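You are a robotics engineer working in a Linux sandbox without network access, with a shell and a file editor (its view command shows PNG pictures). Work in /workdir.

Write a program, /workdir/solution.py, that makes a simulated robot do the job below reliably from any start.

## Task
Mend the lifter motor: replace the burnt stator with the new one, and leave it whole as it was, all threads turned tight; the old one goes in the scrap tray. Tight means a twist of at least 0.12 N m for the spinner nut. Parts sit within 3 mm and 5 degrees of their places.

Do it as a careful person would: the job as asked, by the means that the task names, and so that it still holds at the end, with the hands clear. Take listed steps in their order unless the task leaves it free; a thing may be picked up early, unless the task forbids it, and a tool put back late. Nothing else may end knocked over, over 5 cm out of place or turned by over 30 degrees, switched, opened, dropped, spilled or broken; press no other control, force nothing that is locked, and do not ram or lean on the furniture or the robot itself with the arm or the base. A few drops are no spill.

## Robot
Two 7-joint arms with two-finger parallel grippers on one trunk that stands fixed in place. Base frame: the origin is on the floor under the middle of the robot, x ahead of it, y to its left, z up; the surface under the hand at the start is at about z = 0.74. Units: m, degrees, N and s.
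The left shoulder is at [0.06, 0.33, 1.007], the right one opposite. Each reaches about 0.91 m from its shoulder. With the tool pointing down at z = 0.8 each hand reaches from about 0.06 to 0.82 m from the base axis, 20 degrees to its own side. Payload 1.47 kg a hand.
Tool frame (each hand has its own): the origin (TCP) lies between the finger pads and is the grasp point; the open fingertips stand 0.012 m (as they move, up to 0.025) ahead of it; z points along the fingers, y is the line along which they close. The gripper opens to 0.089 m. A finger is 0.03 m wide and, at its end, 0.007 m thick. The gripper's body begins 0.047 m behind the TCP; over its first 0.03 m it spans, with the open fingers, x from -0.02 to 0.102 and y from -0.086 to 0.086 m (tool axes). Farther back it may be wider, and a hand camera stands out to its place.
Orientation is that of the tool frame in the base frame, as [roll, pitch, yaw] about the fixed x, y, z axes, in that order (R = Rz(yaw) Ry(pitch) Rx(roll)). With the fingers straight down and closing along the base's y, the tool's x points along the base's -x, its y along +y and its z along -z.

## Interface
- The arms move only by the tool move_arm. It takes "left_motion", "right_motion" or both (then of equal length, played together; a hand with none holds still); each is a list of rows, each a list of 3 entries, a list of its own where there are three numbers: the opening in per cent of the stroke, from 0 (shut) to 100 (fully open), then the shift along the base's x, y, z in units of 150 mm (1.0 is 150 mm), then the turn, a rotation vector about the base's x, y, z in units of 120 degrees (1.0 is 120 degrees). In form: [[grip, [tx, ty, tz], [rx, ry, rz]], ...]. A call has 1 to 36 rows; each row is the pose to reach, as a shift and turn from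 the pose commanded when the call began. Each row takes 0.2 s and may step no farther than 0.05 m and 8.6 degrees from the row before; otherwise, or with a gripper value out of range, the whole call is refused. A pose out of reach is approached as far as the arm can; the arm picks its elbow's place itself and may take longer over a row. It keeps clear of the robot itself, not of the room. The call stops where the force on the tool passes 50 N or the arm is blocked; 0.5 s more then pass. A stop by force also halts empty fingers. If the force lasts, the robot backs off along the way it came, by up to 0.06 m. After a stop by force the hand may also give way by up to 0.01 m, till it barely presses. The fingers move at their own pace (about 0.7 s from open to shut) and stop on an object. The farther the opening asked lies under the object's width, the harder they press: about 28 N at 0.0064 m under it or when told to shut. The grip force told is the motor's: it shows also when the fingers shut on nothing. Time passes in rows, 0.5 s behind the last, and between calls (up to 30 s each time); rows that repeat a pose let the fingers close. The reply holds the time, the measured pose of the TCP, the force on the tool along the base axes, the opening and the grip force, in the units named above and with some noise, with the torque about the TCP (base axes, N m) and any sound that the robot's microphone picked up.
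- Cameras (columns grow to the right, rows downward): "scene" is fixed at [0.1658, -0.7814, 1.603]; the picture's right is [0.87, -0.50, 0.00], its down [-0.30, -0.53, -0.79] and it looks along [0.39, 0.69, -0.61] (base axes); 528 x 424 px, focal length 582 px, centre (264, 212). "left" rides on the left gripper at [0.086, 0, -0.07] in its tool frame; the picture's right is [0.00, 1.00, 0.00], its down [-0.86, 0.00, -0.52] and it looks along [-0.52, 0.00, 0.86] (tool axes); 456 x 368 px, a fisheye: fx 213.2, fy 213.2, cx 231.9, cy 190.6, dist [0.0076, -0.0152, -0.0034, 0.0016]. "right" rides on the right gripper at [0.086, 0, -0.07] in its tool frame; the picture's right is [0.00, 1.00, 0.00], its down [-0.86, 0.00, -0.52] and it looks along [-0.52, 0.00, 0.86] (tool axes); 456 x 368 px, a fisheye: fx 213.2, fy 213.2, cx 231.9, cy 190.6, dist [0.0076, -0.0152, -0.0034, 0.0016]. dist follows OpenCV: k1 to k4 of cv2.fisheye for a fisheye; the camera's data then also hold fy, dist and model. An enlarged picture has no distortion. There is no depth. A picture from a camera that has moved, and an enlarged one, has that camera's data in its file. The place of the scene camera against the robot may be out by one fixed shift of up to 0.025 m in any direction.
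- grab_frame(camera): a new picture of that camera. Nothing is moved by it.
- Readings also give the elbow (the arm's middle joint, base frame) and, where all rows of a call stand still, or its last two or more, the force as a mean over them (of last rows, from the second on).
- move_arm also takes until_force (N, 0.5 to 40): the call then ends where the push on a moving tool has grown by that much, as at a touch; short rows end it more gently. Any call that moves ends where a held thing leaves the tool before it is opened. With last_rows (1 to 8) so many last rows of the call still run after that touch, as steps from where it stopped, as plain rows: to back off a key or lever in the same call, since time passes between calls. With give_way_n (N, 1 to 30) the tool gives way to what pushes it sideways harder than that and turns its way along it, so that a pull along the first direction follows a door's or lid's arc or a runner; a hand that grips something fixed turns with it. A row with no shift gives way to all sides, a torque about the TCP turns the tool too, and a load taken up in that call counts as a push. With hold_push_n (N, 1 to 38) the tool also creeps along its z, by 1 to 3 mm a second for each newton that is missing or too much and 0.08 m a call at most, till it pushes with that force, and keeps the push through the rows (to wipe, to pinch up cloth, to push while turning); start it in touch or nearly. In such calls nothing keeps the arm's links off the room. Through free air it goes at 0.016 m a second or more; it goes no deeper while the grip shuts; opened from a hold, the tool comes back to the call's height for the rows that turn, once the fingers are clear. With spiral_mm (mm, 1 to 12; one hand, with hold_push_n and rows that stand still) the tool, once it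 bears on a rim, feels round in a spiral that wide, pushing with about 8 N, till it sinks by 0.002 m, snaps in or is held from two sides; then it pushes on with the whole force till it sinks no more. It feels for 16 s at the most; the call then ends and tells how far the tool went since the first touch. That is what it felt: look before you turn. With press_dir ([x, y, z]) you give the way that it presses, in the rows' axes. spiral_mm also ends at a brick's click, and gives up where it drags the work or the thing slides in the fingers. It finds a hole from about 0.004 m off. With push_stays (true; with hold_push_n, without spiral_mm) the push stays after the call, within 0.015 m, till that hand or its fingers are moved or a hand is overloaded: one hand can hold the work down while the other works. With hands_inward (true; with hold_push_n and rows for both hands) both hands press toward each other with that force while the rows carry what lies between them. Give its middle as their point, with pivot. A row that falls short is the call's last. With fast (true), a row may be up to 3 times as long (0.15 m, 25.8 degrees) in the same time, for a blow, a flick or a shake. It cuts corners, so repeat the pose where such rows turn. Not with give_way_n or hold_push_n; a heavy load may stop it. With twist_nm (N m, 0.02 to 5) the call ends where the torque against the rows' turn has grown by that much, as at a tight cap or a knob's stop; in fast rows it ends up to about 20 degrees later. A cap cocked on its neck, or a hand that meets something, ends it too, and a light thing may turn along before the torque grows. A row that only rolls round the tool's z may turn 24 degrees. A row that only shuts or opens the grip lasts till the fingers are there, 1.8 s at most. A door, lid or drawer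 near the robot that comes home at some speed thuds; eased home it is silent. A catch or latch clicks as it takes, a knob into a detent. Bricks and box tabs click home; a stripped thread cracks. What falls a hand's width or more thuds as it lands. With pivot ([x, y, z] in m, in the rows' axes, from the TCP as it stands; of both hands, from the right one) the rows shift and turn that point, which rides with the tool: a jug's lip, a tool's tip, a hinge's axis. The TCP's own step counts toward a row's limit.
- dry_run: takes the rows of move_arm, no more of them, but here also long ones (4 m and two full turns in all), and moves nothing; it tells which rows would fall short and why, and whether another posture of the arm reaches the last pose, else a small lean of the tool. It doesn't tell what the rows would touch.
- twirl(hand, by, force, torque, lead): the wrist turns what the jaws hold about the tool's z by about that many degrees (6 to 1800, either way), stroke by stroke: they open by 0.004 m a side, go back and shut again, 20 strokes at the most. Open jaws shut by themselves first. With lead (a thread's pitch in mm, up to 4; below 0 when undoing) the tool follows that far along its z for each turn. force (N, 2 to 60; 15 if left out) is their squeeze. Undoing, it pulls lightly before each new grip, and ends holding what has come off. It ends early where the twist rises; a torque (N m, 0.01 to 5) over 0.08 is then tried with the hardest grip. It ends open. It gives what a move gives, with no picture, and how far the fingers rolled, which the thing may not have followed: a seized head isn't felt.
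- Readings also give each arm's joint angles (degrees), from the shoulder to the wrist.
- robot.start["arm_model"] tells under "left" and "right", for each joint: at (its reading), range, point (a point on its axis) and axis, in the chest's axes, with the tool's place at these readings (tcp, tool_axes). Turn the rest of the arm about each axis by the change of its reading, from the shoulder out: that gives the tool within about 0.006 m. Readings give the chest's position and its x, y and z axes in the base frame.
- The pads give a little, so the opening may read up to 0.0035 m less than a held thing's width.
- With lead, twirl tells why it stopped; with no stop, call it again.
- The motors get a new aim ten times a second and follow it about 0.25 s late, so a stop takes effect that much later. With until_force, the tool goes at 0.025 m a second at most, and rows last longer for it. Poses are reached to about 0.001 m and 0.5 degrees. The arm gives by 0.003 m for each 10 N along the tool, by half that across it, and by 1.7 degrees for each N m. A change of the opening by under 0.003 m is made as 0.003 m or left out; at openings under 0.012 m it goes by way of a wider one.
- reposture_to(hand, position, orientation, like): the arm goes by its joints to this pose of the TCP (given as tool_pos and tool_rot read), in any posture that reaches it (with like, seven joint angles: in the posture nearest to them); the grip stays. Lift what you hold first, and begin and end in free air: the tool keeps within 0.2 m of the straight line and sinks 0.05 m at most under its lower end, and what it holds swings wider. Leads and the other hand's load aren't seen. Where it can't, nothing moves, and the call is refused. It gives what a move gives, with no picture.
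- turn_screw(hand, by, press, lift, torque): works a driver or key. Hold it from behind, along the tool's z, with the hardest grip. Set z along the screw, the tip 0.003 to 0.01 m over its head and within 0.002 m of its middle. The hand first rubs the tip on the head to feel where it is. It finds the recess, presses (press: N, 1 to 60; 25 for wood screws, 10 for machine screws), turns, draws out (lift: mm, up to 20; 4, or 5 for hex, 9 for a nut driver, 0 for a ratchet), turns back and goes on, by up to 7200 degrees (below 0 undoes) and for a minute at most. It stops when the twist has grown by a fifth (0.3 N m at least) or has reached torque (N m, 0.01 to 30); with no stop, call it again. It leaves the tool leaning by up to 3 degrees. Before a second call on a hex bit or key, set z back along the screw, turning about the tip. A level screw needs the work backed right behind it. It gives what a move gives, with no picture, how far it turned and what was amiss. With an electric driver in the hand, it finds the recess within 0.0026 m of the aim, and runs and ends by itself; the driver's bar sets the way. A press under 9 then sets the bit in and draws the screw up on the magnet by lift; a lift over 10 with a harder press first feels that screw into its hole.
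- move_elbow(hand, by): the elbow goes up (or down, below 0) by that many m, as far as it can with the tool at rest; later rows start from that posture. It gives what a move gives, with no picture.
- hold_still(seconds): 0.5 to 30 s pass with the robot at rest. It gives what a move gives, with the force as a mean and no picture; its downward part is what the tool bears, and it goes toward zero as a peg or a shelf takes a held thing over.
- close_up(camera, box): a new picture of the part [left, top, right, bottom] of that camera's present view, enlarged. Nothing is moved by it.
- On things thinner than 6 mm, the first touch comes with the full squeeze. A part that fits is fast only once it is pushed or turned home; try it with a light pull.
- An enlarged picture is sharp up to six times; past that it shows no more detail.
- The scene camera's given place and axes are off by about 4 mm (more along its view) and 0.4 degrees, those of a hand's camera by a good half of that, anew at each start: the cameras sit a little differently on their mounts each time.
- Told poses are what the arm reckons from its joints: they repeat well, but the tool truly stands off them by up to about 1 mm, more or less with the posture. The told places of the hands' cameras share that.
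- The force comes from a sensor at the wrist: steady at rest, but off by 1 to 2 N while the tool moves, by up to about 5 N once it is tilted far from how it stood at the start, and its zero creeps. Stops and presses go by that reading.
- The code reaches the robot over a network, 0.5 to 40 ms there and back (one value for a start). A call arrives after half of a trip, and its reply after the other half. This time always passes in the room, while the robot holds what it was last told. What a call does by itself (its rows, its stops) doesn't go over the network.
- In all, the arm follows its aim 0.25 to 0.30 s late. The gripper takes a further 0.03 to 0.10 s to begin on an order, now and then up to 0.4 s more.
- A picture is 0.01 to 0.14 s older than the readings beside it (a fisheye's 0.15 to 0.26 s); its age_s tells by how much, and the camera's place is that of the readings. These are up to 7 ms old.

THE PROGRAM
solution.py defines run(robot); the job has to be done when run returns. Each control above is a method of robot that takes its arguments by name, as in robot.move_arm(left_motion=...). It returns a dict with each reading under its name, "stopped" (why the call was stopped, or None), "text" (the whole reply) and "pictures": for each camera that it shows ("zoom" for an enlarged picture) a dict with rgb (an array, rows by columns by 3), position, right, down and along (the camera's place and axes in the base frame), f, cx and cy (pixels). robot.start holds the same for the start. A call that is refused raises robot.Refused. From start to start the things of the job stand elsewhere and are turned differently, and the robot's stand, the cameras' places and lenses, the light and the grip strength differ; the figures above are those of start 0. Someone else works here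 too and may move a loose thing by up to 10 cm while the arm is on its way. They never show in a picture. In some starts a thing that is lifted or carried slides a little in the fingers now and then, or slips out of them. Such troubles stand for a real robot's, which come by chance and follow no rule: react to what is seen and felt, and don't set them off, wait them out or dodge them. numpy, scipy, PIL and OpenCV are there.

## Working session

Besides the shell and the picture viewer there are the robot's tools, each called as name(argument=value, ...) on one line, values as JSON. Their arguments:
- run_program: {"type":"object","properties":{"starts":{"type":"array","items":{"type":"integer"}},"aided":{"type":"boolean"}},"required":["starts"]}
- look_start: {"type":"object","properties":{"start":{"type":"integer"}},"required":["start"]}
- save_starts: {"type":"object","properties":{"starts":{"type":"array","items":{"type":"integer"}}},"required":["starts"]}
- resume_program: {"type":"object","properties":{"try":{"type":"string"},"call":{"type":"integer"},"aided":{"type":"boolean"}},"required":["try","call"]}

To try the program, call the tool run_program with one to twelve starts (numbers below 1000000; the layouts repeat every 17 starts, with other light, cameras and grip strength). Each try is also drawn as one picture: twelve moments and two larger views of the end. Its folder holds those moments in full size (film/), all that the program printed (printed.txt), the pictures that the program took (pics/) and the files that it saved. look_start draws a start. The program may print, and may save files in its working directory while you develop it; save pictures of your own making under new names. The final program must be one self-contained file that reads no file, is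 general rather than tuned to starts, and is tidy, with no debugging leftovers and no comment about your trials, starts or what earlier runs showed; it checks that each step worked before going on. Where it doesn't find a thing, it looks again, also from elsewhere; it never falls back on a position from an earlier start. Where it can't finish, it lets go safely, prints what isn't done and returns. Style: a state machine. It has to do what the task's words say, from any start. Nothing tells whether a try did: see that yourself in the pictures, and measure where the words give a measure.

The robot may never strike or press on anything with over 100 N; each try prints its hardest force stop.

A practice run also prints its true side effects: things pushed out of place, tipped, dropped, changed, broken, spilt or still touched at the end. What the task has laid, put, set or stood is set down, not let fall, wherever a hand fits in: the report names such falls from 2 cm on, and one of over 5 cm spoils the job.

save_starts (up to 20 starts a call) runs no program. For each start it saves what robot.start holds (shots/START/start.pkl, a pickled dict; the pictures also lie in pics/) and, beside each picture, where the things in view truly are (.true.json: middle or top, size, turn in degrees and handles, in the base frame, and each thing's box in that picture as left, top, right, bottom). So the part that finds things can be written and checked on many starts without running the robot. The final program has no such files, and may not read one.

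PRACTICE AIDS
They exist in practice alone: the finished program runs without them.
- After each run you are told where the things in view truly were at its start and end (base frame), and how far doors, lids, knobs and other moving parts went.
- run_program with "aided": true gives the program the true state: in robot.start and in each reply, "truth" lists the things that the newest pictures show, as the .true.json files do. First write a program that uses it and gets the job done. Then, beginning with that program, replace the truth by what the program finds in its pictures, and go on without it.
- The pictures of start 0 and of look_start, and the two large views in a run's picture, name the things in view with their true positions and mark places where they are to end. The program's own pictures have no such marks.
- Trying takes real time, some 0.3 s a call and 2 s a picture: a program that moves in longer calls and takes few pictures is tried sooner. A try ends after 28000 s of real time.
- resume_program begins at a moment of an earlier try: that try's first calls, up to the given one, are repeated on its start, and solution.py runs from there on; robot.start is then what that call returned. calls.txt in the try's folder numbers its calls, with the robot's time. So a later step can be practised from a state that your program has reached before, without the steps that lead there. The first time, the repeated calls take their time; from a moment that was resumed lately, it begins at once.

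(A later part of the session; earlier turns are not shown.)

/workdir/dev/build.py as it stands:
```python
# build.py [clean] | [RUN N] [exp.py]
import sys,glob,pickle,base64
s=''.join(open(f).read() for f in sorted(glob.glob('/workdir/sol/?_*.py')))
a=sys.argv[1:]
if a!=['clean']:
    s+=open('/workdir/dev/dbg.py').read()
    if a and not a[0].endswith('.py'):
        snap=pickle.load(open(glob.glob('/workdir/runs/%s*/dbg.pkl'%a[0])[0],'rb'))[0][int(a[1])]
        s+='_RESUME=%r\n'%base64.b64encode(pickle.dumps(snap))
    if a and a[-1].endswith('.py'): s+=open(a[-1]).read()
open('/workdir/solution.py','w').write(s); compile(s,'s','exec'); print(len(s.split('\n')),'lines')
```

```bash
cd /workdir; sed -n 1,62p runs/028_start0/log.txt | cut -c1-230; ls runs/028_start0 | grep fit_ | head -12
```

```text
 state 203 REVIEW propeller t 493.0
  204 move<travel<hover L 5 [0.6411, 0.03, 0.8706] [-179.8, -0.3, -27.0] J7 -0.4 E1.19 F [0.06, -0.11, -0.68] g 0.0888   
  205 move<travel<hover L 8 [0.5242, 0.0901, 0.9843] [-179.8, -24.9, -27.4] J7 0.6 E1.30 F [0.21, 0.19, -0.54] g 0.0888   
  PLAN propeller None
STATE 206 SHOVE propeller t 496.7
  207 move<travel<shove L 21 [0.6729, 0.0871, 0.8707] [-179.5, 0.0, 90.9] J7 109.1 E1.18 F [0.35, -0.37, -0.7] g 0.0   
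  208 feel<lower<shove L 26 [0.6735, 0.0869, 0.7812] [-179.5, 0.0, 90.9] J7 108.5 E1.15 F [0.39, -0.29, -0.87] g 0.0 {'until_force': 6}  
  209 feel<shove<_run_code L 17 [0.7034, 0.0855, 0.7813] [-179.1, 0.0, 91.0] J7 108.2 E1.12 F [-0.8, -1.3, 0.0] g 0.0 {'until_force': 6} STOP stopped in row 15 (left hand): the force on the tool changed 
  210 move<shove<_run_code L 4 [0.7, 0.0857, 0.7808] [-179.2, 0.0, 91.0] J7 108.2 E1.12 F [0.29, -0.18, -0.9] g 0.0   
  211 move<shove<_run_code L 6 [0.6994, 0.086, 0.871] [-179.2, 0.0, 91.0] J7 108.7 E1.15 F [0.14, -0.18, -0.34] g 0.0   
 state 211 REVIEW propeller t 514.7
  212 move<travel<hover L 21 [0.5248, 0.0896, 0.9851] [-179.3, -25.2, -27.1] J7 1.8 E1.30 F [0.97, 0.17, -0.54] g 0.0888   
  214 move<travel<approach_motor L 8 [0.6411, 0.0298, 0.8765] [-179.1, -0.1, -27.2] J7 0.9 E1.19 F [0.45, -0.2, -0.71] g 0.0888   
  215 SEAT propeller False not 0.38 rise -0.7 yaw 89.1 true [0.754, 0.764]
  216 move<travel<hover L 8 [0.5243, 0.0902, 0.9842] [-179.4, -25.0, -27.1] J7 1.7 E1.30 F [0.3, 0.09, -0.74] g 0.0888   
  218 move<travel<hover L 8 [0.6407, 0.1632, 0.8713] [-179.1, -24.9, -16.0] J7 0.4 E1.27 F [0.81, 0.2, -0.68] g 0.0888   
  219 FIT <genexpr> propeller 0.98 [0.6953 0.1476 0.7517] tilt 4.0 yaw 117.2 moved [ 0.   0.1 -3.4] err [ 1.2  0.3 -2.4] true tilt 0 yaw -62.0
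  219 FIT <genexpr> propeller 0.86 [0.6955 0.145  0.7531] tilt 12.5 yaw 118.4 moved [ 0.2 -4.1 -2.2] err [ 1.2 -1.  -1. ] true tilt 0 yaw -62.0
  219 FIT <genexpr> propeller 0.85 [0.6962 0.1445 0.7562] tilt 17.5 yaw 117.9 moved [ 0.9 -6.   0.2] err [ 1.5 -1.2  2. ] true tilt 0 yaw -62.0
  FOUND propeller [0.6949 0.147  0.7551] tilt 0 0.77*/0.77* was None err [0.9 0.  1.1] tt 0
  PLAN propeller None
STATE 220 SHOVE propeller t 526.2
  221 move<travel<shove L 13 [0.6348, 0.2181, 0.8707] [-179.2, -0.1, -63.2] J7 -49.6 E1.24 F [0.17, -0.05, -0.46] g 0.0   
  222 feel<lower<shove L 26 [0.6351, 0.2178, 0.7816] [-179.2, -0.1, -63.2] J7 -48.7 E1.22 F [0.18, -0.09, -0.68] g 0.0 {'until_force': 6}  
  223 feel<shove<_run_code L 24 [0.6795, 0.2397, 0.781] [-179.2, -0.1, -63.2] J7 -51.8 E1.19 F [-0.13, -0.19, -0.76] g 0.0 {'until_force': 6}  
  224 move<shove<_run_code L 4 [0.6761, 0.2378, 0.7812] [-179.2, -0.1, -63.2] J7 -51.6 E1.19 F [0.22, 0.01, -0.39] g 0.0   
  225 move<shove<_run_code L 6 [0.6759, 0.2381, 0.8714] [-179.2, -0.1, -63.2] J7 -52.1 E1.22 F [-0.17, -0.21, -0.19] g 0.0   
 state 225 REVIEW propeller t 544.4
  226 move<travel<hover L 11 [0.5247, 0.0902, 0.9851] [-179.3, -25.0, -27.0] J7 -0.1 E1.30 F [0.11, 0.14, -0.68] g 0.0888   
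  228 move<travel<approach_motor L 8 [0.6414, 0.0307, 0.8767] [-179.0, -0.1, -27.1] J7 4.8 E1.19 F [0.41, -0.04, -0.56] g 0.0888   
  229 SEAT propeller False not 0.24 rise 2.2 yaw 89.1 true [0.754, 0.764]
  230 move<travel<hover L 8 [0.5245, 0.0904, 0.9851] [-179.2, -24.8, -27.1] J7 0.1 E1.30 F [-0.2, 0.08, -0.85] g 0.0888   
  232 move<travel<hover L 8 [0.6369, 0.1623, 0.8709] [-179.5, -25.2, -16.1] J7 6.0 E1.27 F [0.63, 0.18, -1.12] g 0.0888   
  233 FIT <genexpr> propeller 0.97 [0.6925 0.147  0.7516] tilt 5.0 yaw 84.9 moved [ 0.7 -0.  -3.5] err [ 1.1  0.7 -2.4] true tilt 0 yaw -94.0
  233 FIT <genexpr> propeller 0.85 [0.6924 0.1486 0.7542] tilt 13.8 yaw 84.3 moved [ 0.6  0.1 -1.1] err [1.1 1.4 0.1] true tilt 0 yaw -94.0
  233 FIT <genexpr> propeller 0.83 [0.6933 0.1488 0.7556] tilt 17.7 yaw 85.4 moved [ 1.5 -1.1 -0.4] err [1.4 1.5 1.4] true tilt 0 yaw -94.0
  FOUND propeller [0.6916 0.1465 0.7551] tilt 0 0.79*/0.79* was None err [0.6 0.5 1.1] tt 0
  PLAN propeller None
STATE 234 SHOVE propeller t 553.9
  235 move<travel<shove L 19 [0.6643, 0.0889, 0.8713] [-179.3, -0.1, 85.0] J7 102.2 E1.19 F [0.01, -0.04, -0.82] g 0.0   
  236 feel<lower<shove L 26 [0.6636, 0.0885, 0.7819] [-179.2, -0.1, 85.0] J7 101.4 E1.16 F [0.06, -0.13, -0.76] g 0.0 {'until_force': 6}  
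  237 feel<shove<_run_code L 23 [0.7138, 0.0839, 0.7821] [-179.3, -0.1, 85.0] J7 101.6 E1.10 F [-0.22, -0.65, 0.11] g 0.0 {'until_force': 6}  
  238 move<shove<_run_code L 4 [0.7097, 0.0848, 0.7818] [-179.3, -0.1, 85.0] J7 101.5 E1.11 F [0.13, -0.23, -0.67] g 0.0   
  239 move<shove<_run_code L 6 [0.7102, 0.0843, 0.871] [-179.3, -0.1, 85.0] J7 102.2 E1.13 F [-0.36, -0.29, -0.29] g 0.0   
 state 239 REVIEW propeller t 573.2
  240 move<travel<hover L 21 [0.5245, 0.0896, 0.9852] [-179.3, -25.2, -26.9] J7 2.7 E1.30 F [0.25, 0.1, -0.7] g 0.0888   
  242 move<travel<approach_motor L 8 [0.6407, 0.0302, 0.8767] [-179.3, 0.0, -26.9] J7 0.0 E1.19 F [-0.08, -0.32, -0.53] g 0.0888   
  243 SEAT propeller False not 0.26 rise 2.4 yaw 89.1 true [0.748, 0.779]
  244 move<travel<hover L 8 [0.5243, 0.0903, 0.9849] [-179.5, -24.9, -27.1] J7 1.8 E1.30 F [-0.42, 0.41, -0.67] g 0.0888   
  246 move<travel<hover L 8 [0.6381, 0.165, 0.871] [-179.2, -25.1, -15.8] J7 -1.4 E1.27 F [0.47, 0.29, -0.93] g 0.0888   
  247 FIT <genexpr> propeller 0.93 [0.6894 0.1442 0.759 ] tilt 17.4 yaw 126.8 moved [-2.8 -4.9  3.9] err [ 0.8 -0.3  0.8] true tilt 18 yaw -56.0
  247 FIT <genexpr> propeller 0.93 [0.6894 0.1441 0.7589] tilt 17.6 yaw 126.4 moved [-2.8 -6.5  3.6] err [ 0.8 -0.3  0.7] true tilt 18 yaw -56.0
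  247 FIT <genexpr> propeller 0.93 [0.6894 0.1441 0.7591] tilt 17.9 yaw 126.0 moved [-2.9 -7.9  3. ] err [ 0.8 -0.3  0.8] true tilt 18 yaw -56.0
  FOUND propeller [0.6894 0.1442 0.759 ] tilt 17 0.81/0.81/0.81/0.93* was None err [ 0.9 -0.4  0.8] tt 18
  PLAN propeller (132.9, 'left', 'head', -56, 'lean', 30, 'off', -11, 'turn', 0.0)
STATE 248 FIT propeller t 584.8
  PLAN propeller (89.4, 'left', 'head', -56, 'lean', 15, 'off', -5, 'turn', 0.0)
  249 move<travel<reach L 11 [0.6969, 0.1491, 0.8712] [163.9, -9.6, -53.3] J7 -47.7 E1.16 F [0.08, -0.18, -0.88] g 0.0276   
  250 FIT <genexpr> propeller 0.91 [0.6895 0.1436 0.7597] tilt 17.9 yaw 123.1 moved [ 0.1 -0.5  0.7] err [ 1.  -0.9  1.5] true tilt 18 yaw -56.0
  252 move<reach<take L 4 [0.718, 0.1635, 0.871] [163.3, -10.0, -52.1] J7 -47.5 E1.14 F [0.18, 0.07, -0.83] g 0.0276   
  253 feel<lower<reach L 18 [0.7039, 0.1536, 0.8177] [163.3, -10.0, -52.1] J7 -48.9 E1.14 F [0.17, 0.17, -1.22] g 0.0276 {'until_force': 6}  
  254 FIT <genexpr> propeller 0.90 [0.6897 0.1438 0.76  ] tilt 17.8 yaw 124.1 moved [0.2 0.2 0.2] err [ 1.1 -0.7  1.7] true tilt 18 yaw -56.0
fit_219.jpg
fit_233.jpg
fit_247.jpg
fit_250.jpg
fit_254.jpg
fit_261.jpg
fit_263.jpg
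fit_266.jpg
fit_268.jpg
fit_271.jpg
fit_273.jpg
fit_284.jpg
```

```bash
cd /workdir; cat dev/drops.py; python dev/build.py dev/drops.py; wc -l solution.py
```

```text
def _EXPERIMENT(j):
    rng=np.random.default_rng(int(abs(j.arms[0].pose.pos[0])*1e4)+_SEED)
    todo={p:(int(rng.integers(1 if p in (NEW,BURNT) else 2)),rng.random()<0.35) for p in OLD_BUILD+[NEW]}
    count=Counter(); _lift=j.lift; _travel=j.travel; armed=[False]
    def drop():
        arm,part=j.hold[:2]; log('  DROP',_N[0],part.name,'at',arm.pose.pos)
        arm.grip(part.width+0.004); arm.grip(0.0); j.check_hold()
    def lift(hold):
        _lift(hold); p=hold.part; count[p]+=1
        if count[p]-1==todo[p][0]:
            if todo[p][1] and not j.helper: armed[0]=True
            else: drop()
    def travel(arm,goal):
        if armed[0] and j.hold and j.hold.arm is arm:
            armed[0]=False; _travel(arm,Pose(arm.aim.pos+rng.random()*(goal.pos-arm.aim.pos),arm.aim.rot)); drop()
        _travel(arm,goal)
    j.lift=lift; j.travel=travel
    j.run()
_SEED=0
1803 lines
1802 solution.py
```

run_program(starts=[111,113,116,117,118,119], aided=true)

```text
start 111: the program ran to its end; ended at 2439 s after 1431 calls; force stops 0; side effects: none; picture: runs/029_start111/film.png
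truly, at the start (base frame, m): new stator middle [0.689, -0.152, 0.747], turned 95.0 degrees; lifter propeller middle [0.64, 0.08, 0.808], turned -90.0 degrees; propeller washer middle [0.64, 0.08, 0.816], turned -90.0 degrees; motor bell middle [0.64, 0.08, 0.804], turned -90.0 degrees; spinner nut middle [0.64, 0.08, 0.832], turned -90.0 degrees; scrap tray top [0.728, 0.124, 0.758], turned 179.0 degrees; motor boom middle [0.64, 0.146, 0.774], turned -90.0 degrees; motor repair board middle [0.64, 0.08, 0.755], turned -90.0 degrees; scrap tray middle [0.728, 0.124, 0.766], turned 179.0 degrees; orange crew t-shirt middle [0.399, -0.5, 0.77], its own corners (two of the hem, then the upper outer ends) [[0.321, -0.479, 0.742], [0.387, -0.529, 0.745], [0.386, -0.586, 0.741], [0.343, -0.411, 0.741]], the middle of its top edge [0.497, -0.525, 0.749], 18% lying open
truly, at the end (base frame, m): new stator middle [0.689, -0.152, 0.747], turned 95.0 degrees; lifter propeller middle [0.613, -0.004, 0.759], turned -76.0 degrees; propeller washer middle [0.56, 0.201, 0.757], turned -81.0 degrees; motor bell middle [0.55, -0.05, 0.777], turned -90.0 degrees; spinner nut middle [0.56, 0.01, 0.766], turned -88.0 degrees; burnt stator middle [0.656, 0.121, 0.77], turned -20.0 degrees; scrap tray top [0.728, 0.124, 0.758], turned 179.0 degrees; orange crew t-shirt middle [0.399, -0.5, 0.77], its own corners (two of the hem, then the upper outer ends) [[0.321, -0.479, 0.742], [0.387, -0.529, 0.745], [0.386, -0.586, 0.741], [0.343, -0.411, 0.741]], the middle of its top edge [0.497, -0.525, 0.749], 18% lying open; motor boom middle [0.64, 0.145, 0.774], turned -90.0 degrees; motor repair board middle [0.64, 0.08, 0.755], turned -90.0 degrees; scrap tray middle [0.728, 0.124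, 0.766], turned 179.0 degrees; video plug middle [0.453, 0.708, 0.746], turned 90.0 degrees
Setback while trying to lift off the propeller: the propeller slipped out of the fingers.
Setback while trying to lay the burnt stator in the scrap tray: the burnt stator slipped out of the fingers.
Setback while trying to lay the burnt stator in the scrap tray: the left arm stopped in row 7 (left hand): the held thing left the tool; the commanded pose is now the measured one.
Setback while trying to find the burnt stator: the burnt stator is nowhere to be seen.
Setback while trying to find the burnt stator: the burnt stator is nowhere to be seen.
Setback while trying to find the burnt stator: the burnt stator is nowhere to be seen.
Setback while trying to find the burnt stator: the burnt stator is nowhere to be seen.
Setback while trying to find the burnt stator: the burnt stator is nowhere to be seen.
Setback while trying to find the burnt stator: the burnt stator is nowhere to be seen.
Setback while trying to find the burnt stator: the burnt stator is nowhere to be seen.
Setback while trying to find the burnt stator: the burnt stator is nowhere to be seen.
Not done: could not find the burnt stator, nor do what follows.

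start 113: the program ran to its end; ended at 1653 s after 505 calls; force stops 0; side effects: none; picture: runs/029_start113/film.png
truly, at the start (base frame, m): new stator middle [0.715, 0.163, 0.761], turned -23.0 degrees; lifter propeller middle [0.64, 0.18, 0.808], turned -90.0 degrees; propeller washer middle [0.64, 0.18, 0.816], turned -90.0 degrees; motor bell middle [0.64, 0.18, 0.804], turned -90.0 degrees; spinner nut middle [0.64, 0.18, 0.832], turned -90.0 degrees; scrap tray top [0.677, -0.037, 0.756], turned 179.0 degrees; motor boom middle [0.64, 0.246, 0.774], turned -90.0 degrees; motor repair board middle [0.64, 0.18, 0.755], turned -90.0 degrees; scrap tray middle [0.677, -0.04, 0.763], turned 179.0 degrees
truly, at the end (base frame, m): lifter propeller middle [0.641, 0.181, 0.808], turned 91.0 degrees; propeller washer middle [0.641, 0.181, 0.816], turned -171.0 degrees; motor bell middle [0.64, 0.181, 0.804], turned -83.0 degrees; spinner nut middle [0.64, 0.181, 0.832], turned -23.0 degrees; burnt stator middle [0.677, -0.048, 0.76], turned 136.0 degrees; scrap tray top [0.677, -0.043, 0.754], turned -180.0 degrees; orange crew t-shirt middle [0.398, -0.4, 0.77], its own corners (two of the hem, then the upper outer ends) [[0.321, -0.379, 0.742], [0.387, -0.429, 0.745], [0.386, -0.486, 0.741], [0.343, -0.311, 0.741]], the middle of its top edge [0.497, -0.425, 0.749], 18% lying open; motor boom middle [0.64, 0.246, 0.774], turned -90.0 degrees; motor repair board middle [0.641, 0.181, 0.755], turned -90.0 degrees; scrap tray middle [0.677, -0.046, 0.762], turned -180.0 degrees
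Setback while trying to unscrew the spinner nut: the spinner nut slipped out of the fingers.
Setback while trying to unscrew the spinner nut: the motor came up with the spinner nut.
Setback while trying to unscrew the spinner nut: the motor came up with the spinner nut.
Setback while trying to unscrew the spinner nut: the motor came up with the spinner nut.
Setback while trying to unscrew the spinner nut: the motor came up with the spinner nut.
Setback while trying to unscrew the spinner nut: the motor came up with the spinner nut.
Setback while trying to unscrew the spinner nut: the motor came up with the spinner nut.
Setback while trying to pull off the bell: the bell slipped out of the fingers.
Setback while trying to lay the burnt stator in the scrap tray: the burnt stator slipped out of the fingers.
Setback while trying to fit the new stator: the new stator slipped out of the fingers.
Setback while trying to fit the propeller: the propeller slipped out of the fingers.
Setback while trying to fit the washer: the washer slipped out of the fingers.
The motor is mended, and the burnt stator lies in the scrap tray.

start 116: the program ran to its end; ended at 846 s after 438 calls; force stops 0; side effects: none; picture: runs/029_start116/film.png
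truly, at the start (base frame, m): new stator middle [0.777, 0.205, 0.761], turned -26.0 degrees; lifter propeller middle [0.69, 0.18, 0.808], turned -90.0 degrees; propeller washer middle [0.69, 0.18, 0.816], turned -90.0 degrees; motor bell middle [0.69, 0.18, 0.804], turned -90.0 degrees; spinner nut middle [0.69, 0.18, 0.832], turned -90.0 degrees; scrap tray top [0.703, 0.013, 0.758], turned 84.0 degrees
truly, at the end (base frame, m): new stator middle [0.691, 0.18, 0.785], turned -31.0 degrees; lifter propeller middle [0.691, 0.18, 0.808], turned -89.0 degrees; propeller washer middle [0.691, 0.179, 0.816], turned -171.0 degrees; motor bell middle [0.691, 0.18, 0.804], turned 90.0 degrees; spinner nut middle [0.65, 0.129, 0.766], turned -142.0 degrees; burnt stator middle [0.705, 0.013, 0.765], turned -81.0 degrees; scrap tray top [0.703, 0.013, 0.758], turned 84.0 degrees; orange crew t-shirt middle [0.448, -0.4, 0.77], its own corners (two of the hem, then the upper outer ends) [[0.371, -0.379, 0.742], [0.437, -0.429, 0.745], [0.436, -0.486, 0.741], [0.393, -0.311, 0.741]], the middle of its top edge [0.547, -0.425, 0.749], 18% lying open; motor boom middle [0.691, 0.245, 0.774], turned -90.0 degrees; motor repair board middle [0.69, 0.18, 0.755], turned -90.0 degrees
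Setback while trying to lay the burnt stator in the scrap tray: the burnt stator slipped out of the fingers.
Setback while trying to fit the new stator: the new stator slipped out of the fingers.
Setback while trying to fit the bell: the bell slipped out of the fingers.
Setback while trying to fit the propeller: the propeller slipped out of the fingers.
Setback while trying to fit the washer: the washer slipped out of the fingers.
Setback while trying to fit the spinner nut: the spinner nut slipped out of the fingers.
Setback while trying to fit the spinner nut: the spinner nut is no longer where it was.
Setback while trying to fit the spinner nut: the spinner nut is no longer where it was.
Setback while trying to fit the spinner nut: the spinner nut is no longer where it was.
Setback while trying to fit the spinner nut: the spinner nut is no longer where it was.
Setback while trying to fit the spinner nut: the spinner nut is no longer where it was.
Setback while trying to fit the spinner nut: the spinner nut is no longer where it was.
Setback while trying to fit the spinner nut: the spinner nut is no longer where it was.
Not done: could not fit the spinner nut, nor do what follows.

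start 117: the program ran to its end; ended at 1090 s after 489 calls; force stops 0; side effects: none; picture: runs/029_start117/film.png
truly, at the start (base frame, m): new stator middle [0.596, -0.008, 0.761], turned -161.0 degrees; lifter propeller middle [0.64, 0.08, 0.808], turned -90.0 degrees; propeller washer middle [0.64, 0.08, 0.816], turned -90.0 degrees; motor bell middle [0.64, 0.08, 0.804], turned -90.0 degrees; spinner nut middle [0.64, 0.08, 0.832], turned -90.0 degrees; scrap tray top [0.598, -0.117, 0.758], turned 8.0 degrees; motor boom middle [0.64, 0.145, 0.774], turned -90.0 degrees; scrap tray middle [0.598, -0.117, 0.766], turned 8.0 degrees; motor repair board middle [0.64, 0.08, 0.755], turned -90.0 degrees
truly, at the end (base frame, m): new stator middle [0.64, 0.08, 0.785], turned -150.0 degrees; lifter propeller middle [0.641, 0.081, 0.808], turned -93.0 degrees; propeller washer middle [0.64, 0.08, 0.816], turned 35.0 degrees; motor bell middle [0.641, 0.08, 0.804], turned -150.0 degrees; spinner nut middle [0.641, 0.08, 0.832], turned -69.0 degrees; burnt stator middle [0.598, -0.117, 0.765], turned -142.0 degrees; scrap tray top [0.599, -0.117, 0.758], turned 8.0 degrees; orange crew t-shirt middle [0.398, -0.5, 0.77], its own corners (two of the hem, then the upper outer ends) [[0.321, -0.479, 0.742], [0.387, -0.529, 0.745], [0.386, -0.586, 0.741], [0.343, -0.411, 0.741]], the middle of its top edge [0.497, -0.525, 0.749], 18% lying open; motor boom middle [0.64, 0.146, 0.774], turned -90.0 degrees; scrap tray middle [0.599, -0.117, 0.766], turned 8.0 degrees; motor repair board middle [0.641, 0.08, 0.755], turned -90.0 degrees; video plug middle [0.454, 0.708, 0.746], turned 90.0 degrees
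Setback while trying to unscrew the spinner nut: the spinner nut slipped out of the fingers.
Setback while trying to lift off the washer: the washer slipped out of the fingers.
Setback while trying to lift off the propeller: the propeller slipped out of the fingers.
Setback while trying to lay the burnt stator in the scrap tray: the burnt stator slipped out of the fingers.
Setback while trying to fit the new stator: the new stator slipped out of the fingers.
Setback while trying to fit the bell: the bell slipped out of the fingers.
Setback while trying to fit the spinner nut: the spinner nut is no longer where it was.
Setback while trying to fit the spinner nut: the spinner nut is no longer where it was.
The motor is mended, and the burnt stator lies in the scrap tray.

start 118: the program ran to its end; ended at 680 s after 321 calls; force stops 0; side effects: none; picture: runs/029_start118/film.png
truly, at the start (base frame, m): new stator middle [0.641, 0.005, 0.761], turned -170.0 degrees; lifter propeller middle [0.64, 0.13, 0.808], turned -90.0 degrees; propeller washer middle [0.64, 0.13, 0.816], turned -90.0 degrees; motor bell middle [0.64, 0.13, 0.804], turned -90.0 degrees; spinner nut middle [0.64, 0.13, 0.832], turned -90.0 degrees; scrap tray top [0.734, -0.065, 0.758], turned -19.0 degrees; motor boom middle [0.64, 0.195, 0.774], turned -90.0 degrees; motor repair board middle [0.64, 0.13, 0.755], turned -90.0 degrees
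truly, at the end (base frame, m): new stator middle [0.642, 0.13, 0.785], turned -180.0 degrees; lifter propeller middle [0.642, 0.129, 0.808], turned -89.0 degrees; propeller washer middle [0.611, 0.14, 0.757], turned -99.0 degrees; motor bell middle [0.641, 0.13, 0.804], turned -90.0 degrees; spinner nut middle [0.597, 0.08, 0.766], turned -62.0 degrees; burnt stator middle [0.735, -0.065, 0.765], turned -49.0 degrees; scrap tray top [0.735, -0.065, 0.758], turned -19.0 degrees; orange crew t-shirt middle [0.398, -0.45, 0.77], its own corners (two of the hem, then the upper outer ends) [[0.321, -0.429, 0.742], [0.387, -0.479, 0.745], [0.386, -0.536, 0.741], [0.343, -0.361, 0.741]], the middle of its top edge [0.497, -0.475, 0.749], 18% lying open; motor boom middle [0.641, 0.195, 0.774], turned -90.0 degrees; motor repair board middle [0.641, 0.13, 0.755], turned -90.0 degrees
Setback while trying to unscrew the spinner nut: the spinner nut slipped out of the fingers.
Setback while trying to lift off the propeller: the propeller slipped out of the fingers.
Setback while trying to pull off the bell: the bell slipped out of the fingers.
Setback while trying to lay the burnt stator in the scrap tray: the burnt stator slipped out of the fingers.
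Setback while trying to fit the new stator: the new stator slipped out of the fingers.
Setback while trying to fit the washer: the washer slipped out of the fingers.
Setback while trying to fit the washer: no hand has room to take the washer.
Setback while trying to fit the washer: no hand has room to take the washer.
Setback while trying to fit the washer: no hand has room to take the washer.
Setback while trying to fit the washer: no hand has room to take the washer.
Setback while trying to fit the washer: no hand has room to take the washer.
Setback while trying to fit the washer: no hand has room to take the washer.
Setback while trying to fit the washer: no hand has room to take the washer.
Not done: could not fit the washer, nor do what follows.

start 119: the program ran to its end; ended at 2292 s after 1382 calls; force stops 0; side effects: none; picture: runs/029_start119/film.png
truly, at the start (base frame, m): new stator middle [0.596, -0.175, 0.761], turned 148.0 degrees; lifter propeller middle [0.64, 0.03, 0.808], turned -90.0 degrees; propeller washer middle [0.64, 0.03, 0.816], turned -90.0 degrees; motor bell middle [0.64, 0.03, 0.804], turned -90.0 degrees; spinner nut middle [0.64, 0.03, 0.832], turned -90.0 degrees; scrap tray top [0.704, -0.086, 0.758], turned 122.0 degrees; motor boom middle [0.64, 0.096, 0.774], turned -90.0 degrees; scrap tray middle [0.704, -0.086, 0.766], turned 122.0 degrees; motor repair board middle [0.64, 0.03, 0.755], turned -90.0 degrees
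truly, at the end (base frame, m): new stator middle [0.596, -0.175, 0.761], turned 148.0 degrees; lifter propeller middle [0.691, 0.08, 0.759], turned -89.0 degrees; propeller washer middle [0.58, -0.1, 0.757], turned -112.0 degrees; motor bell middle [0.55, 0.181, 0.777], turned -75.0 degrees; spinner nut middle [0.579, -0.02, 0.766], turned -38.0 degrees; burnt stator middle [0.649, -0.025, 0.761], turned -89.0 degrees; scrap tray top [0.704, -0.086, 0.758], turned 122.0 degrees; orange crew t-shirt middle [0.399, -0.55, 0.77], its own corners (two of the hem, then the upper outer ends) [[0.321, -0.529, 0.742], [0.387, -0.579, 0.745], [0.386, -0.636, 0.741], [0.343, -0.461, 0.741]], the middle of its top edge [0.497, -0.575, 0.749], 18% lying open; motor boom middle [0.64, 0.096, 0.774], turned -90.0 degrees; video plug middle [0.453, 0.658, 0.746], turned 90.0 degrees; scrap tray middle [0.704, -0.086, 0.766], turned 122.0 degrees; motor repair board middle [0.64, 0.03, 0.755], turned -90.0 degrees
Setback while trying to unscrew the spinner nut: the left hand was stopped on its way down.
Setback while trying to lift off the washer: the washer slipped out of the fingers.
Setback while trying to lift off the washer: the left arm stopped in row 6 (left hand): the held thing left the tool; the commanded pose is now the measured one.
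Setback while trying to lay the burnt stator in the scrap tray: the burnt stator slipped out of the fingers.
Setback while trying to find the burnt stator: the burnt stator is nowhere to be seen.
Setback while trying to find the burnt stator: the burnt stator is nowhere to be seen.
Setback while trying to find the burnt stator: the burnt stator is nowhere to be seen.
Setback while trying to find the burnt stator: the burnt stator is nowhere to be seen.
Setback while trying to find the burnt stator: the burnt stator is nowhere to be seen.
Setback while trying to find the burnt stator: the burnt stator is nowhere to be seen.
Setback while trying to find the burnt stator: the burnt stator is nowhere to be seen.
Setback while trying to find the burnt stator: the burnt stator is nowhere to be seen.
Not done: could not find the burnt stator, nor do what follows.
```

```bash
cd /workdir; grep -n "STATE\|PRINT\|DROP" runs/029_start119/log.txt | cut -c1-160 | head -30; echo; grep -n "STATE\|PRINT\|DROP" runs/029_start111/log.txt | cut -c1-160 | head -30
```

```text
1:STATE 0 SURVEY bell t 0.0
37:STATE 34 UNSCREW spinner nut t 51.2
66:PRINT Setback while trying to unscrew the spinner nut: the left hand was stopped on its way down.
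80:STATE 69 LIFT_OFF washer t 249.2
90:  DROP 77 washer at [0.6403 0.0303 0.869 ]
93:PRINT Setback while trying to lift off the washer: the washer slipped out of the fingers.
100:STATE 84 LIFT_OFF washer t 275.9
109:PRINT Setback while trying to lift off the washer: the left arm stopped in row 6 (left hand): the held thing left the tool; the commanded pose is now the me
122:STATE 100 LIFT_OFF propeller t 300.7
141:STATE 117 PULL_OFF bell t 335.7
171:STATE 144 SCRAP burnt stator t 395.7
182:  DROP 153 burnt stator at [ 0.649  -0.0251  0.8432]
185:PRINT Setback while trying to lay the burnt stator in the scrap tray: the burnt stator slipped out of the fingers.
316:STATE 227 SEARCH burnt stator t 526.7
452:PRINT Setback while trying to find the burnt stator: the burnt stator is nowhere to be seen.
590:STATE 377 SEARCH burnt stator t 756.9
714:PRINT Setback while trying to find the burnt stator: the burnt stator is nowhere to be seen.
847:STATE 519 SEARCH burnt stator t 973.5
976:PRINT Setback while trying to find the burnt stator: the burnt stator is nowhere to be seen.
1109:STATE 663 SEARCH burnt stator t 1196.6
1240:PRINT Setback while trying to find the burnt stator: the burnt stator is nowhere to be seen.
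1373:STATE 809 SEARCH burnt stator t 1420.3
1504:PRINT Setback while trying to find the burnt stator: the burnt stator is nowhere to be seen.
1632:STATE 953 SEARCH burnt stator t 1638.2
1757:PRINT Setback while trying to find the burnt stator: the burnt stator is nowhere to be seen.
1888:STATE 1094 SEARCH burnt stator t 1853.3
2014:PRINT Setback while trying to find the burnt stator: the burnt stator is nowhere to be seen.
2147:STATE 1238 SEARCH burnt stator t 2072.9
2279:PRINT Setback while trying to find the burnt stator: the burnt stator is nowhere to be seen.
2406:PRINT Not done: could not find the burnt stator, nor do what follows.

1:STATE 0 SURVEY bell t 0.0
35:STATE 32 UNSCREW spinner nut t 47.2
72:STATE 64 LIFT_OFF washer t 240.4
90:STATE 79 LIFT_OFF propeller t 270.4
100:  DROP 88 propeller at [0.6323 0.0005 0.8703]
103:PRINT Setback while trying to lift off the propeller: the propeller slipped out of the fingers.
115:STATE 100 PULL_OFF bell t 303.9
146:STATE 128 SCRAP burnt stator t 366.3
155:  DROP 135 burnt stator at [0.6396 0.0797 0.8435]
158:PRINT Setback while trying to lay the burnt stator in the scrap tray: the burnt stator slipped out of the fingers.
164:STATE 141 SCRAP burnt stator t 388.0
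174:PRINT Setback while trying to lay the burnt stator in the scrap tray: the left arm stopped in row 7 (left hand): the held thing left the tool; the commanded
315:STATE 228 SEARCH burnt stator t 527.3
448:PRINT Setback while trying to find the burnt stator: the burnt stator is nowhere to be seen.
583:STATE 378 SEARCH burnt stator t 767.6
726:PRINT Setback while trying to find the burnt stator: the burnt stator is nowhere to be seen.
861:STATE 532 SEARCH burnt stator t 1012.8
992:PRINT Setback while trying to find the burnt stator: the burnt stator is nowhere to be seen.
1127:STATE 680 SEARCH burnt stator t 1253.7
1251:PRINT Setback while trying to find the burnt stator: the burnt stator is nowhere to be seen.
1386:STATE 824 SEARCH burnt stator t 1478.1
1522:PRINT Setback while trying to find the burnt stator: the burnt stator is nowhere to be seen.
1662:STATE 976 SEARCH burnt stator t 1717.3
1802:PRINT Setback while trying to find the burnt stator: the burnt stator is nowhere to be seen.
1935:STATE 1128 SEARCH burnt stator t 1957.8
2073:PRINT Setback while trying to find the burnt stator: the burnt stator is nowhere to be seen.
2213:STATE 1282 SEARCH burnt stator t 2204.6
2349:PRINT Setback while trying to find the burnt stator: the burnt stator is nowhere to be seen.
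2483:PRINT Not done: could not find the burnt stator, nor do what follows.
```

```bash
cd /workdir; cat sol/b_vis.py sol/c_parts.py
```

```text
# ----------------------------------------------------------------------------- vision

# Weights of R, G and B whose sum falls when an edge is crossed outward. ANY takes any edge.
BLUE, RED = np.array([(-1, 0, 1), (1, -1.3, 0.3)], float)
LIGHT, STEEL, DARK = np.array([(0.33, 0.33, 0.33), (0, 0, 1), (-1, 0, 0)], float)
ANY = np.zeros(3)
# Where an edge is seen from: how far out, and how far up, the face beside it looks.
ALL, NEAR, FAR, TOP, UNDER = (0, 0), (1, 0), (-1, 0), (0, 1), (0, -1)

Colour = namedtuple("Colour", "hue spread saturation brightness")
Edge = namedtuple("Edge", "points tangents outward tints facing")
Fit = namedtuple("Fit", "pose support")


class View:
    """An enlarged picture with its pinhole camera and the pose of the hand that took it."""

    def __init__(self, picture, eye, tool, balance=1.0):
        self.eye, self.tool = eye, tool
        self.axes = np.array([picture["right"], picture["down"], picture["along"]], float)
        self.focal = picture["f"]
        self.centre = np.array([picture["cx"], picture["cy"]])
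        rgb = (picture["rgb"] * np.asarray(balance)).astype(np.float32)
        gain = 200.0 / max(float(np.percentile(rgb.max(axis=2), 90)), 80.0)
        self.rgb = cv2.GaussianBlur(gain * rgb, (0, 0), 1.0)
        self.size = np.array(rgb.shape[1::-1])

    def project(self, points):
        local = (points - self.eye) @ self.axes.T
        return self.centre + self.focal * local[..., :2] / local[..., 2:]

    def hit(self, pixel, height):
        """Where the ray through a pixel meets a level plane."""
        ray = np.append((np.array(pixel) - self.centre) / self.focal, 1.0) @ self.axes
        return self.eye + ray * (height - self.eye[2]) / ray[2]

    def scale(self, point):
        """Pixels per metre at that point."""
        return self.focal / ((point - self.eye) @ self.axes[2])

    def contains(self, pixels):
        return np.all((pixels > 1) & (pixels < self.size - 2), axis=-1)

    def balance(self, points):
        """Make grey what most of the points show; tells the gains."""
        pixels = self.project(points)
        grey = np.median(sample(self.rgb, pixels[None])[0, self.contains(pixels)], axis=0) + 1.0
        self.rgb *= grey.mean() / grey
        return grey.mean() / grey

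    def shows(self, colour, points):
        """Whether the picture has that colour at each of a grid of points."""
        pixels = self.project(points)
        hue, saturation, value = cv2.split(cv2.cvtColor(sample(self.rgb, pixels), cv2.COLOR_RGB2HSV))
        return ((np.abs(wrap(hue - colour.hue)) <= colour.spread) & (saturation >= colour.saturation)
                & (value <= colour.brightness) & self.contains(pixels))

    def slopes(self, points, normals):
        """How fast each point's image runs along its normal as the point moves."""
        local = (points - self.eye) @ self.axes.T
        radial = -np.sum(normals * local[:, :2], axis=1) / local[:, 2]
        return self.focal / local[:, 2:] * np.column_stack([normals, radial]) @ self.axes


def sample(image, pixels):
    pixels = pixels.astype(np.float32)
    return cv2.remap(image, pixels[..., 0], pixels[..., 1], cv2.INTER_LINEAR,
                     borderMode=cv2.BORDER_REPLICATE)


def edge(points, tangents, outward, tint, side=ALL):
    return Edge(*np.broadcast_arrays(points * MM, tangents, outward, tint, side[0] * outward + side[1] * UP))


def ring(radius, height, count=180):
    return radius * toward(np.arange(count) * 360.0 / count) + height * UP


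def rim(radius, height, tint, side=TOP, count=40, centre=0.0):
    outward = ring(1.0, 0.0, count)
    points = ring(radius, height, count) + centre
    return edge(points, np.cross(UP, outward), outward, tint, side)


def line(start, end, outward, tint, count=12):
    points = np.linspace(start, end, count)
    return edge(points, unit(points[-1] - points[0]), np.array(outward, float), tint)


def silhouette(view, cloud, count=90):
    """Evenly spaced points round the image of a convex body, and their outward normals."""
    pixels = view.project(cloud)
    corners = cv2.convexHull(pixels.astype(np.float32), returnPoints=False)[:, 0]
    corners = np.append(corners, corners[0])
    sides = np.diff(pixels[corners], axis=0)
    way = np.append(0.0, np.cumsum(norm(sides)))
    stops = (np.arange(count) + 0.5) * way[-1] / count
    points = np.column_stack([np.interp(stops, way, column) for column in cloud[corners].T])
    return points, unit(sides[np.searchsorted(way, stops) - 1, ::-1] * [1, -1])


class Outline:
    """What a thing shows in a picture: the silhouette of its convex hull, and edges on it."""

    def __init__(self, edges=(), hull=(), tint=ANY):
        self.edges = Edge(*map(np.concatenate, zip(*edges))) if edges else None
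        self.hull = np.concatenate(hull) * MM if hull else None
        self.tint = tint

    def trace(self, pose, view):
        """Points of the outline in the room, with their image normals and their tints."""
        pieces = []
        if self.hull is not None:
            points, normals = silhouette(view, pose(self.hull))
            pieces.append((points, normals, np.tile(self.tint, (len(points), 1))))
        if self.edges is not None:
            edges = self.edges
            sight = unit(pose.inverse()(view.eye) - edges.points.mean(axis=0))
            seen = edges.facing @ sight >= 0.1 * norm(edges.facing) + 0.3 * np.abs(edges.facing[:, 2])
            points = pose(edges.points[seen])
            tangents, outward = (
                view.project(points + 0.1 * MM * way[seen] @ pose.rot.T) - view.project(points)
                for way in (edges.tangents, edges.outward))
            normals = unit(tangents[:, ::-1] * [1, -1])
            normals *= np.sign(np.sum(normals * outward, axis=1))[:, None]
            pieces.append((points, normals, edges.tints[seen]))
        return [np.concatenate(column) for column in zip(*pieces)]


def contrast(gradients, tints):
    """Strength of the expected kind of edge, from outward colour gradients (n, k, 3)."""
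    tinted = -np.einsum("nkc,nc->nk", gradients, tints)
    return np.where(tints.any(axis=1)[:, None], tinted, 0.6 * norm(gradients))


def find_edges(view, pixels, normals, tints, span):
    """Offset along each normal to the best edge within span pixels, and whether there is one."""
    steps = np.arange(-span, span + 0.1, 0.5)
    colours = sample(view.rgb, pixels[:, None] + steps[:, None] * normals[:, None])
    strength = contrast(np.gradient(colours, 0.5, axis=1), tints)
    before, middle, after = strength[:, :-2], strength[:, 1:-1], strength[:, 2:]
    peaks = (middle >= before) & (middle > after) & (middle > 2.0)
    merit = peaks * np.sqrt(np.abs(middle)) * np.exp(-(steps[1:-1] / span) ** 2)
    best = np.arange(len(pixels)), np.argmax(merit, axis=1)
    bend = np.minimum(before[best] - 2 * middle[best] + after[best], -1e-6)
    offsets = steps[1:-1][best[1]] + 0.25 * np.clip((before[best] - after[best]) / bend, -1, 1)
    return offsets, peaks[best] & view.contains(pixels)


def slide(outline, view, guesses, radius):
    """Slide each guessed pose across the picture to where its outline matches; best first."""
    span = radius * view.scale(guesses[0].pos)
    pitch = max(span / 16, 1.5)
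    steps = np.arange(-span, span + 0.1, pitch)
    shifts = np.array(list(itertools.product(steps, steps)))
    soft = cv2.GaussianBlur(view.rgb, (0, 0), max(0.7 * pitch, 1.5))
    down, right = np.gradient(soft * max(0.7 * pitch, 1.5), axis=(0, 1))
    found = []
    for pose in guesses:
        points, normals, tints = (column[::2] for column in outline.trace(pose, view))
        pixels = view.project(points)[:, None] + shifts
        gradients = (sample(right, pixels) * normals[:, None, :1]
                     + sample(down, pixels) * normals[:, None, 1:])
        scores = np.mean(np.tanh(contrast(gradients, tints) / 12) * view.contains(pixels), axis=0)
        middle = points.mean(axis=0)
        moved = view.hit(view.project(middle) + shifts[np.argmax(scores)], middle[2])
        found.append((scores.max(), pose + (moved - middle)))
    return [pose for _, pose in sorted(found, key=lambda pair: -pair[0])]


def refine(outline, views, guess, spread, axes=None, spans=(10, 7, 5, 4, 3, 3)):
    """Fit a pose to the edges. spread: expected error along, then about, axes or the guess's."""
    frame = np.kron(np.eye(2), guess.rot if axes is None else axes)
    spread = np.concatenate([spread[:3], np.radians(spread[3:])]) + 1e-7
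    prior = frame @ np.diag(spread ** -2.0) @ frame.T
    pose, support = guess, 0.0
    for span in spans:
        rows, misses, matched = [], [], []
        for view in views:
            points, normals, tints = outline.trace(pose, view)
            offsets, found = find_edges(view, view.project(points), normals, tints, span)
            slopes = view.slopes(points, normals)
            rows.append(np.hstack([slopes, np.cross(points - pose.pos, slopes)])[found])
            misses.append(offsets[found])
            matched.append(found & (np.abs(offsets) < 1.5))
        rows, misses = np.concatenate(rows), np.concatenate(misses)
        support = sum(map(np.sum, matched)) / max(sum(map(len, matched)), 60)
        drift = np.append(pose.pos - guess.pos, np.radians(turn_of(pose.rot @ guess.rot.T)))
        step = np.zeros(6)
        for _ in range(4):
            weights = 0.25 / (1 + ((misses - rows @ step) / (0.3 * span)) ** 2)
            step = np.linalg.solve(rows.T * weights @ rows + prior,
                                   rows.T * weights @ misses - prior @ drift)
        pose = Pose(pose.pos + step[:3], turn(np.degrees(step[3:])) @ pose.rot)
    return Fit(pose, support)


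def match(outline, view, guesses, radius, spread, axes=None, tries=4):
    """The best fit of an outline that lies within radius of one of the guessed poses."""
    starts = slide(outline, view, guesses, radius)[:tries]
    return max((refine(outline, [view], pose, spread, axes) for pose in starts),
               key=lambda fit: fit.support)


def patches(view, part, level):
    """Rough poses of the patches of a part's colour on a level plane, the likeliest first."""
    cell = 1.5 * MM
    columns, rows = np.meshgrid(np.arange(400), np.arange(400))
    corner = view.hit(view.centre, level) - 200 * cell * (X + Y)
    mask = view.shows(part.colour, corner + cell * np.dstack([columns, rows, 0 * rows]))

    def morph(image, operation, size):
        disc = cv2.getStructuringElement(cv2.MORPH_ELLIPSE, (int(size / cell) | 1,) * 2)
        return cv2.morphologyEx(image.astype(np.uint8), operation, disc)

    too_wide = morph(morph(mask, cv2.MORPH_OPEN, part.patch), cv2.MORPH_DILATE, 12 * MM)
    mask = morph(mask & (too_wide == 0), cv2.MORPH_CLOSE, 16 * MM)
    found = []
    for contour in cv2.findContours(mask, cv2.RETR_EXTERNAL, cv2.CHAIN_APPROX_SIMPLE)[0]:
        middle, size, angle = cv2.minAreaRect(contour)
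        misfit = norm(np.log((np.sort(size) + 1) * cell / [part.width, part.length]))
        yaw = angle if size[0] > size[1] else angle + 90.0
        found.append((misfit, Pose(corner + cell * np.append(middle, 0.0), turn(yaw * UP))))
    return [pose for misfit, pose in sorted(found, key=lambda pair: pair[0]) if misfit < 1.4]


def bearing(view, colour, centre, radii, period):
    """The azimuth in which a colour runs out from centre."""
    angles = np.arange(360.0)
    rays = centre + np.linspace(*radii, 30)[:, None, None] * toward(angles)
    cover = view.shows(colour, rays).reshape(-1, period).mean(axis=0)
    offsets = wrap(angles[:period] - angles[:period, None], period)
    peak = np.argmax(np.exp(-(offsets / 6.0) ** 2) @ cover)
    weights = cover * (np.abs(offsets[peak]) < period / 12 + 5)
    return angles[peak] + weights @ offsets[peak] / (weights.sum() + 1e-9)


def teeth(view, pose):
    """A stator's pose, turned by the least angle that puts a tooth on its x axis."""
    angles = np.arange(0.0, 360.0, 2.0)
    shades = sample(view.rgb, view.project(pose(0.0125 * toward(angles) + 0.013 * UP))[None])[0, :, 0]
    phase = np.angle(shades @ np.exp(12j * np.radians(angles)), deg=True) / 12
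    return pose @ Pose((0, 0, 0), turn(phase * UP))

# ----------------------------------------------------------------------------- the things

def rings(*profile):
    return [ring(radius, height) for radius, height in profile]


def rounded_box(length, width, corner, height):
    """Points round a rectangle with rounded corners."""
    outward = ring(1.0, 0.0, 72)
    return corner * outward + np.sign(outward) * [length - corner, width - corner, 0] + height * UP


def box_rim(length, width, height, tint):
    """The straight stretches of a level rectangle's edge, given its half sizes."""
    edges = []
    for out, along, reach, span in ((X, Y, length, width - 7), (Y, X, width, length - 7)):
        for sign in (-1, 1):
            middle = sign * reach * out + height * UP
            edges.append(line(middle - span * along, middle + span * along, sign * out, tint, 24))
    return edges


def finger_outline(gap):
    """The edges of both fingers that a hand's camera sees, in the tool's frame."""
    edges = []
    for sign in (-1, 1):
        corner, mirror = np.array([0, sign * gap / 2, fingertip(gap)]) / MM, np.array([1, sign, 1])
        for start, end, outward in (((16, 7.2, -5), (16, 7.2, -17), Y),
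                                    ((15.4, 3, -1.35), (15.4, 6, -1.35), X),
                                    ((9, 0, -1.4), (-9, 0, -1.4), -Y),
                                    ((-14.2, 0, -6), (-14.2, 0, -14), -Y)):
            edges.append(line(corner + mirror * start, corner + mirror * end, mirror * outward, -LIGHT))
    return Outline(edges)


NUT_OUTLINE = Outline([rim(10.05, 11.65, ANY, NEAR, count=60)],
                      rings((9.95, 0.3), (9.95, 11.85), (9.4, 14), (8.67, 17), (6.96, 20),
                            (4.6, 22.5), (1.5, 24.5)))
WASHER_OUTLINE = Outline([rim(4.4, 6, ANY, count=30), rim(10.6, 6, LIGHT, NEAR)],
                         rings((10.9, 0.1), (10.9, 5.6)), RED)
HUB_OUTLINE = Outline([rim(3.3, 10, -LIGHT, count=30), rim(8.92, 9.6, ANY, count=60),
                       rim(8.9, 0, -BLUE, NEAR)])
BELL_OUTLINE = Outline(
    [rim(3.71, 17.8, -BLUE, count=16, centre=14.05 * toward(60.0 * k + 30)) for k in range(6)]
    + [rim(9.04, 21.3, -BLUE, FAR), rim(2, 46, ANY, count=16), rim(3, 44.7, ANY, FAR, count=24)],
    rings((21.06, 0), (21.06, 16.1), (19.5, 17.8)), BLUE)
POST_OUTLINE = Outline([rim(6.06, 14.5, LIGHT, NEAR), rim(4.83, 17, LIGHT, FAR),
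                        rim(3.55, 17, ANY, NEAR), rim(21.07, -0.6, ANY, FAR, count=80)])
STATOR_HULL = rings((17.5, 1.8), (17.45, 12.2))
NEW_OUTLINE = Outline([rim(6.3, 14, ANY), rim(9, 13.4, STEEL, count=60),
                       rim(16, 12.3, -STEEL, count=80), rim(17.35, 12.2, ANY, NEAR, count=60)],
                      STATOR_HULL, ANY)
BURNT_OUTLINE = Outline([rim(6.3, 14, ANY), rim(9, 13.4, LIGHT), rim(16, 12.3, DARK)], STATOR_HULL, DARK)
TRAY_OUTLINE = Outline(box_rim(42, 32, 23.5, -LIGHT) + box_rim(44.9, 34.9, 23.5, RED),
                       [rounded_box(44.9, 34.9, 7, 23.5), rounded_box(43, 33, 7, 1)], RED)
BOARD_OUTLINE = Outline(box_rim(128, 208, -24, BLUE))

NUT_PROFILE = MM * np.array([(9.9, 0), (9.9, 12), (7, 20), (2, 25)])
WASHER_PROFILE = MM * np.array([(11, 0), (11, 6)])
HUB_PROFILE = MM * np.array([(9, 0), (9, 10)])
BELL_PROFILE = MM * np.array([(21, 0), (21, 16), (19.5, 18), (9, 21.5), (3, 46)])
STATOR_PROFILE = MM * np.array([(9, 0), (17.3, 1.8), (17.3, 12.2), (9, 14)])
TRAY_PROFILE = MM * np.array([(35, 0), (35, 24)])


class Part:
    """A loose thing.

    patch: no patch of its colour is so wide. cover: the least and the most of it that has its colour.
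    clarity: the support that a fit of its outline is sure to have in a clear view.
    profile: radii and heights of the circles round it.
    seat: its underside over the stator's. depth: the fingertips over its underside in a grip.
    rests: the tilts at which it can lie. sway: from a tilt under this it falls upright.
    bevel: the radius of the bevel in its bore, which alone marks its underside.
    """

    def __init__(self, name, outline, colour, patch, profile, length=0.0, seat=None, depth=None,
                 rests=(0,), sway=45, bevel=None, cover=(0.4, 1.0), clarity=0.76):
        self.name, self.outline, self.colour, self.patch = name, outline, colour, patch
        self.profile, self.seat, self.depth = profile, seat, depth
        self.rests, self.sway, self.bevel, self.cover, self.clarity = rests, sway, bevel, cover, clarity
        self.width, self.height = profile.max(axis=0) * [2, 1]
        self.length = max(length, self.width)
        self.wall = profile[profile[:, 0] == self.width / 2, 1]

    def has_colour(self, view, pose):
        """Whether the picture has the part's colour where that pose would put it."""
        middle = pose.raised(self.height / 2).pos
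        border = silhouette(view, pose(np.concatenate(rings(*self.profile))))[0]
        share = view.shows(self.colour, np.linspace(middle + 0 * border, border, 11)[5:10]).mean()
        return self.cover[0] <= share <= self.cover[1]

    def lowest(self, tilt):
        """The height of its lowest point over its origin."""
        return np.min(self.profile @ [-np.sin(np.radians(tilt)), np.cos(np.radians(tilt))])

    def stance(self, rot):
        """Its pose when it touches the plane z = 0, with its middle over the origin."""
        pose = Pose((0, 0, 0), rot).raised(-self.height / 2)
        return pose + (-pose.pos[2] - self.lowest(pose.tilt)) * UP

    def turned(self, pose, rot):
        """A pose, turned about the part's middle."""
        return Pose(pose.raised(self.height / 2).pos, rot @ pose.rot).raised(-self.height / 2)

    def at_rest(self, pose):
        """A pose, tilted to the nearest one in which the part can lie."""
        rest = min(self.rests, key=lambda tilt: abs(tilt - pose.tilt))
        return self.turned(pose, turn((rest - pose.tilt) * unit(np.cross(UP, pose.axis))))

    def flipped(self, pose):
        return self.turned(pose, turn(180 * pose.rot[:, 0]))


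NUT = Part("spinner nut", NUT_OUTLINE, Colour(41, 9, 0.54, 999), 0.04, NUT_PROFILE,
           seat=0.0415, depth=0.003, rests=(0, 90), sway=26)
WASHER = Part("washer", WASHER_OUTLINE, Colour(3, 10, 0.22, 999), 0.035, WASHER_PROFILE,
              seat=0.035, depth=0.001, rests=(0, 90))
PROPELLER = Part("propeller", HUB_OUTLINE, Colour(21, 7, 0.33, 999), 0.035, HUB_PROFILE, length=0.2,
                 seat=0.025, depth=0.002)
BELL = Part("bell", BELL_OUTLINE, Colour(212, 18, 0.25, 999), 0.06, BELL_PROFILE,
            seat=0.003, depth=0.005, rests=(0, 90, 120), sway=41)
BURNT = Part("burnt stator", BURNT_OUTLINE, Colour(0, 180, 0.0, 70), 0.05, STATOR_PROFILE,
             seat=0.0, depth=0.003, rests=(0, 90))
NEW = Part("new stator", NEW_OUTLINE, Colour(16, 13, 0.38, 999), 0.014, STATOR_PROFILE,
           seat=0.0, depth=0.003, rests=(0, 90), bevel=7.3, cover=(0.15, 0.85))
TRAY = Part("scrap tray", TRAY_OUTLINE, Colour(3, 10, 0.35, 999), 0.11, TRAY_PROFILE, length=0.09,
            clarity=0.5)
OLD_BUILD = [BURNT, BELL, PROPELLER, WASHER, NUT]
NEW_BUILD = [NEW, BELL, PROPELLER, WASHER, NUT]
```

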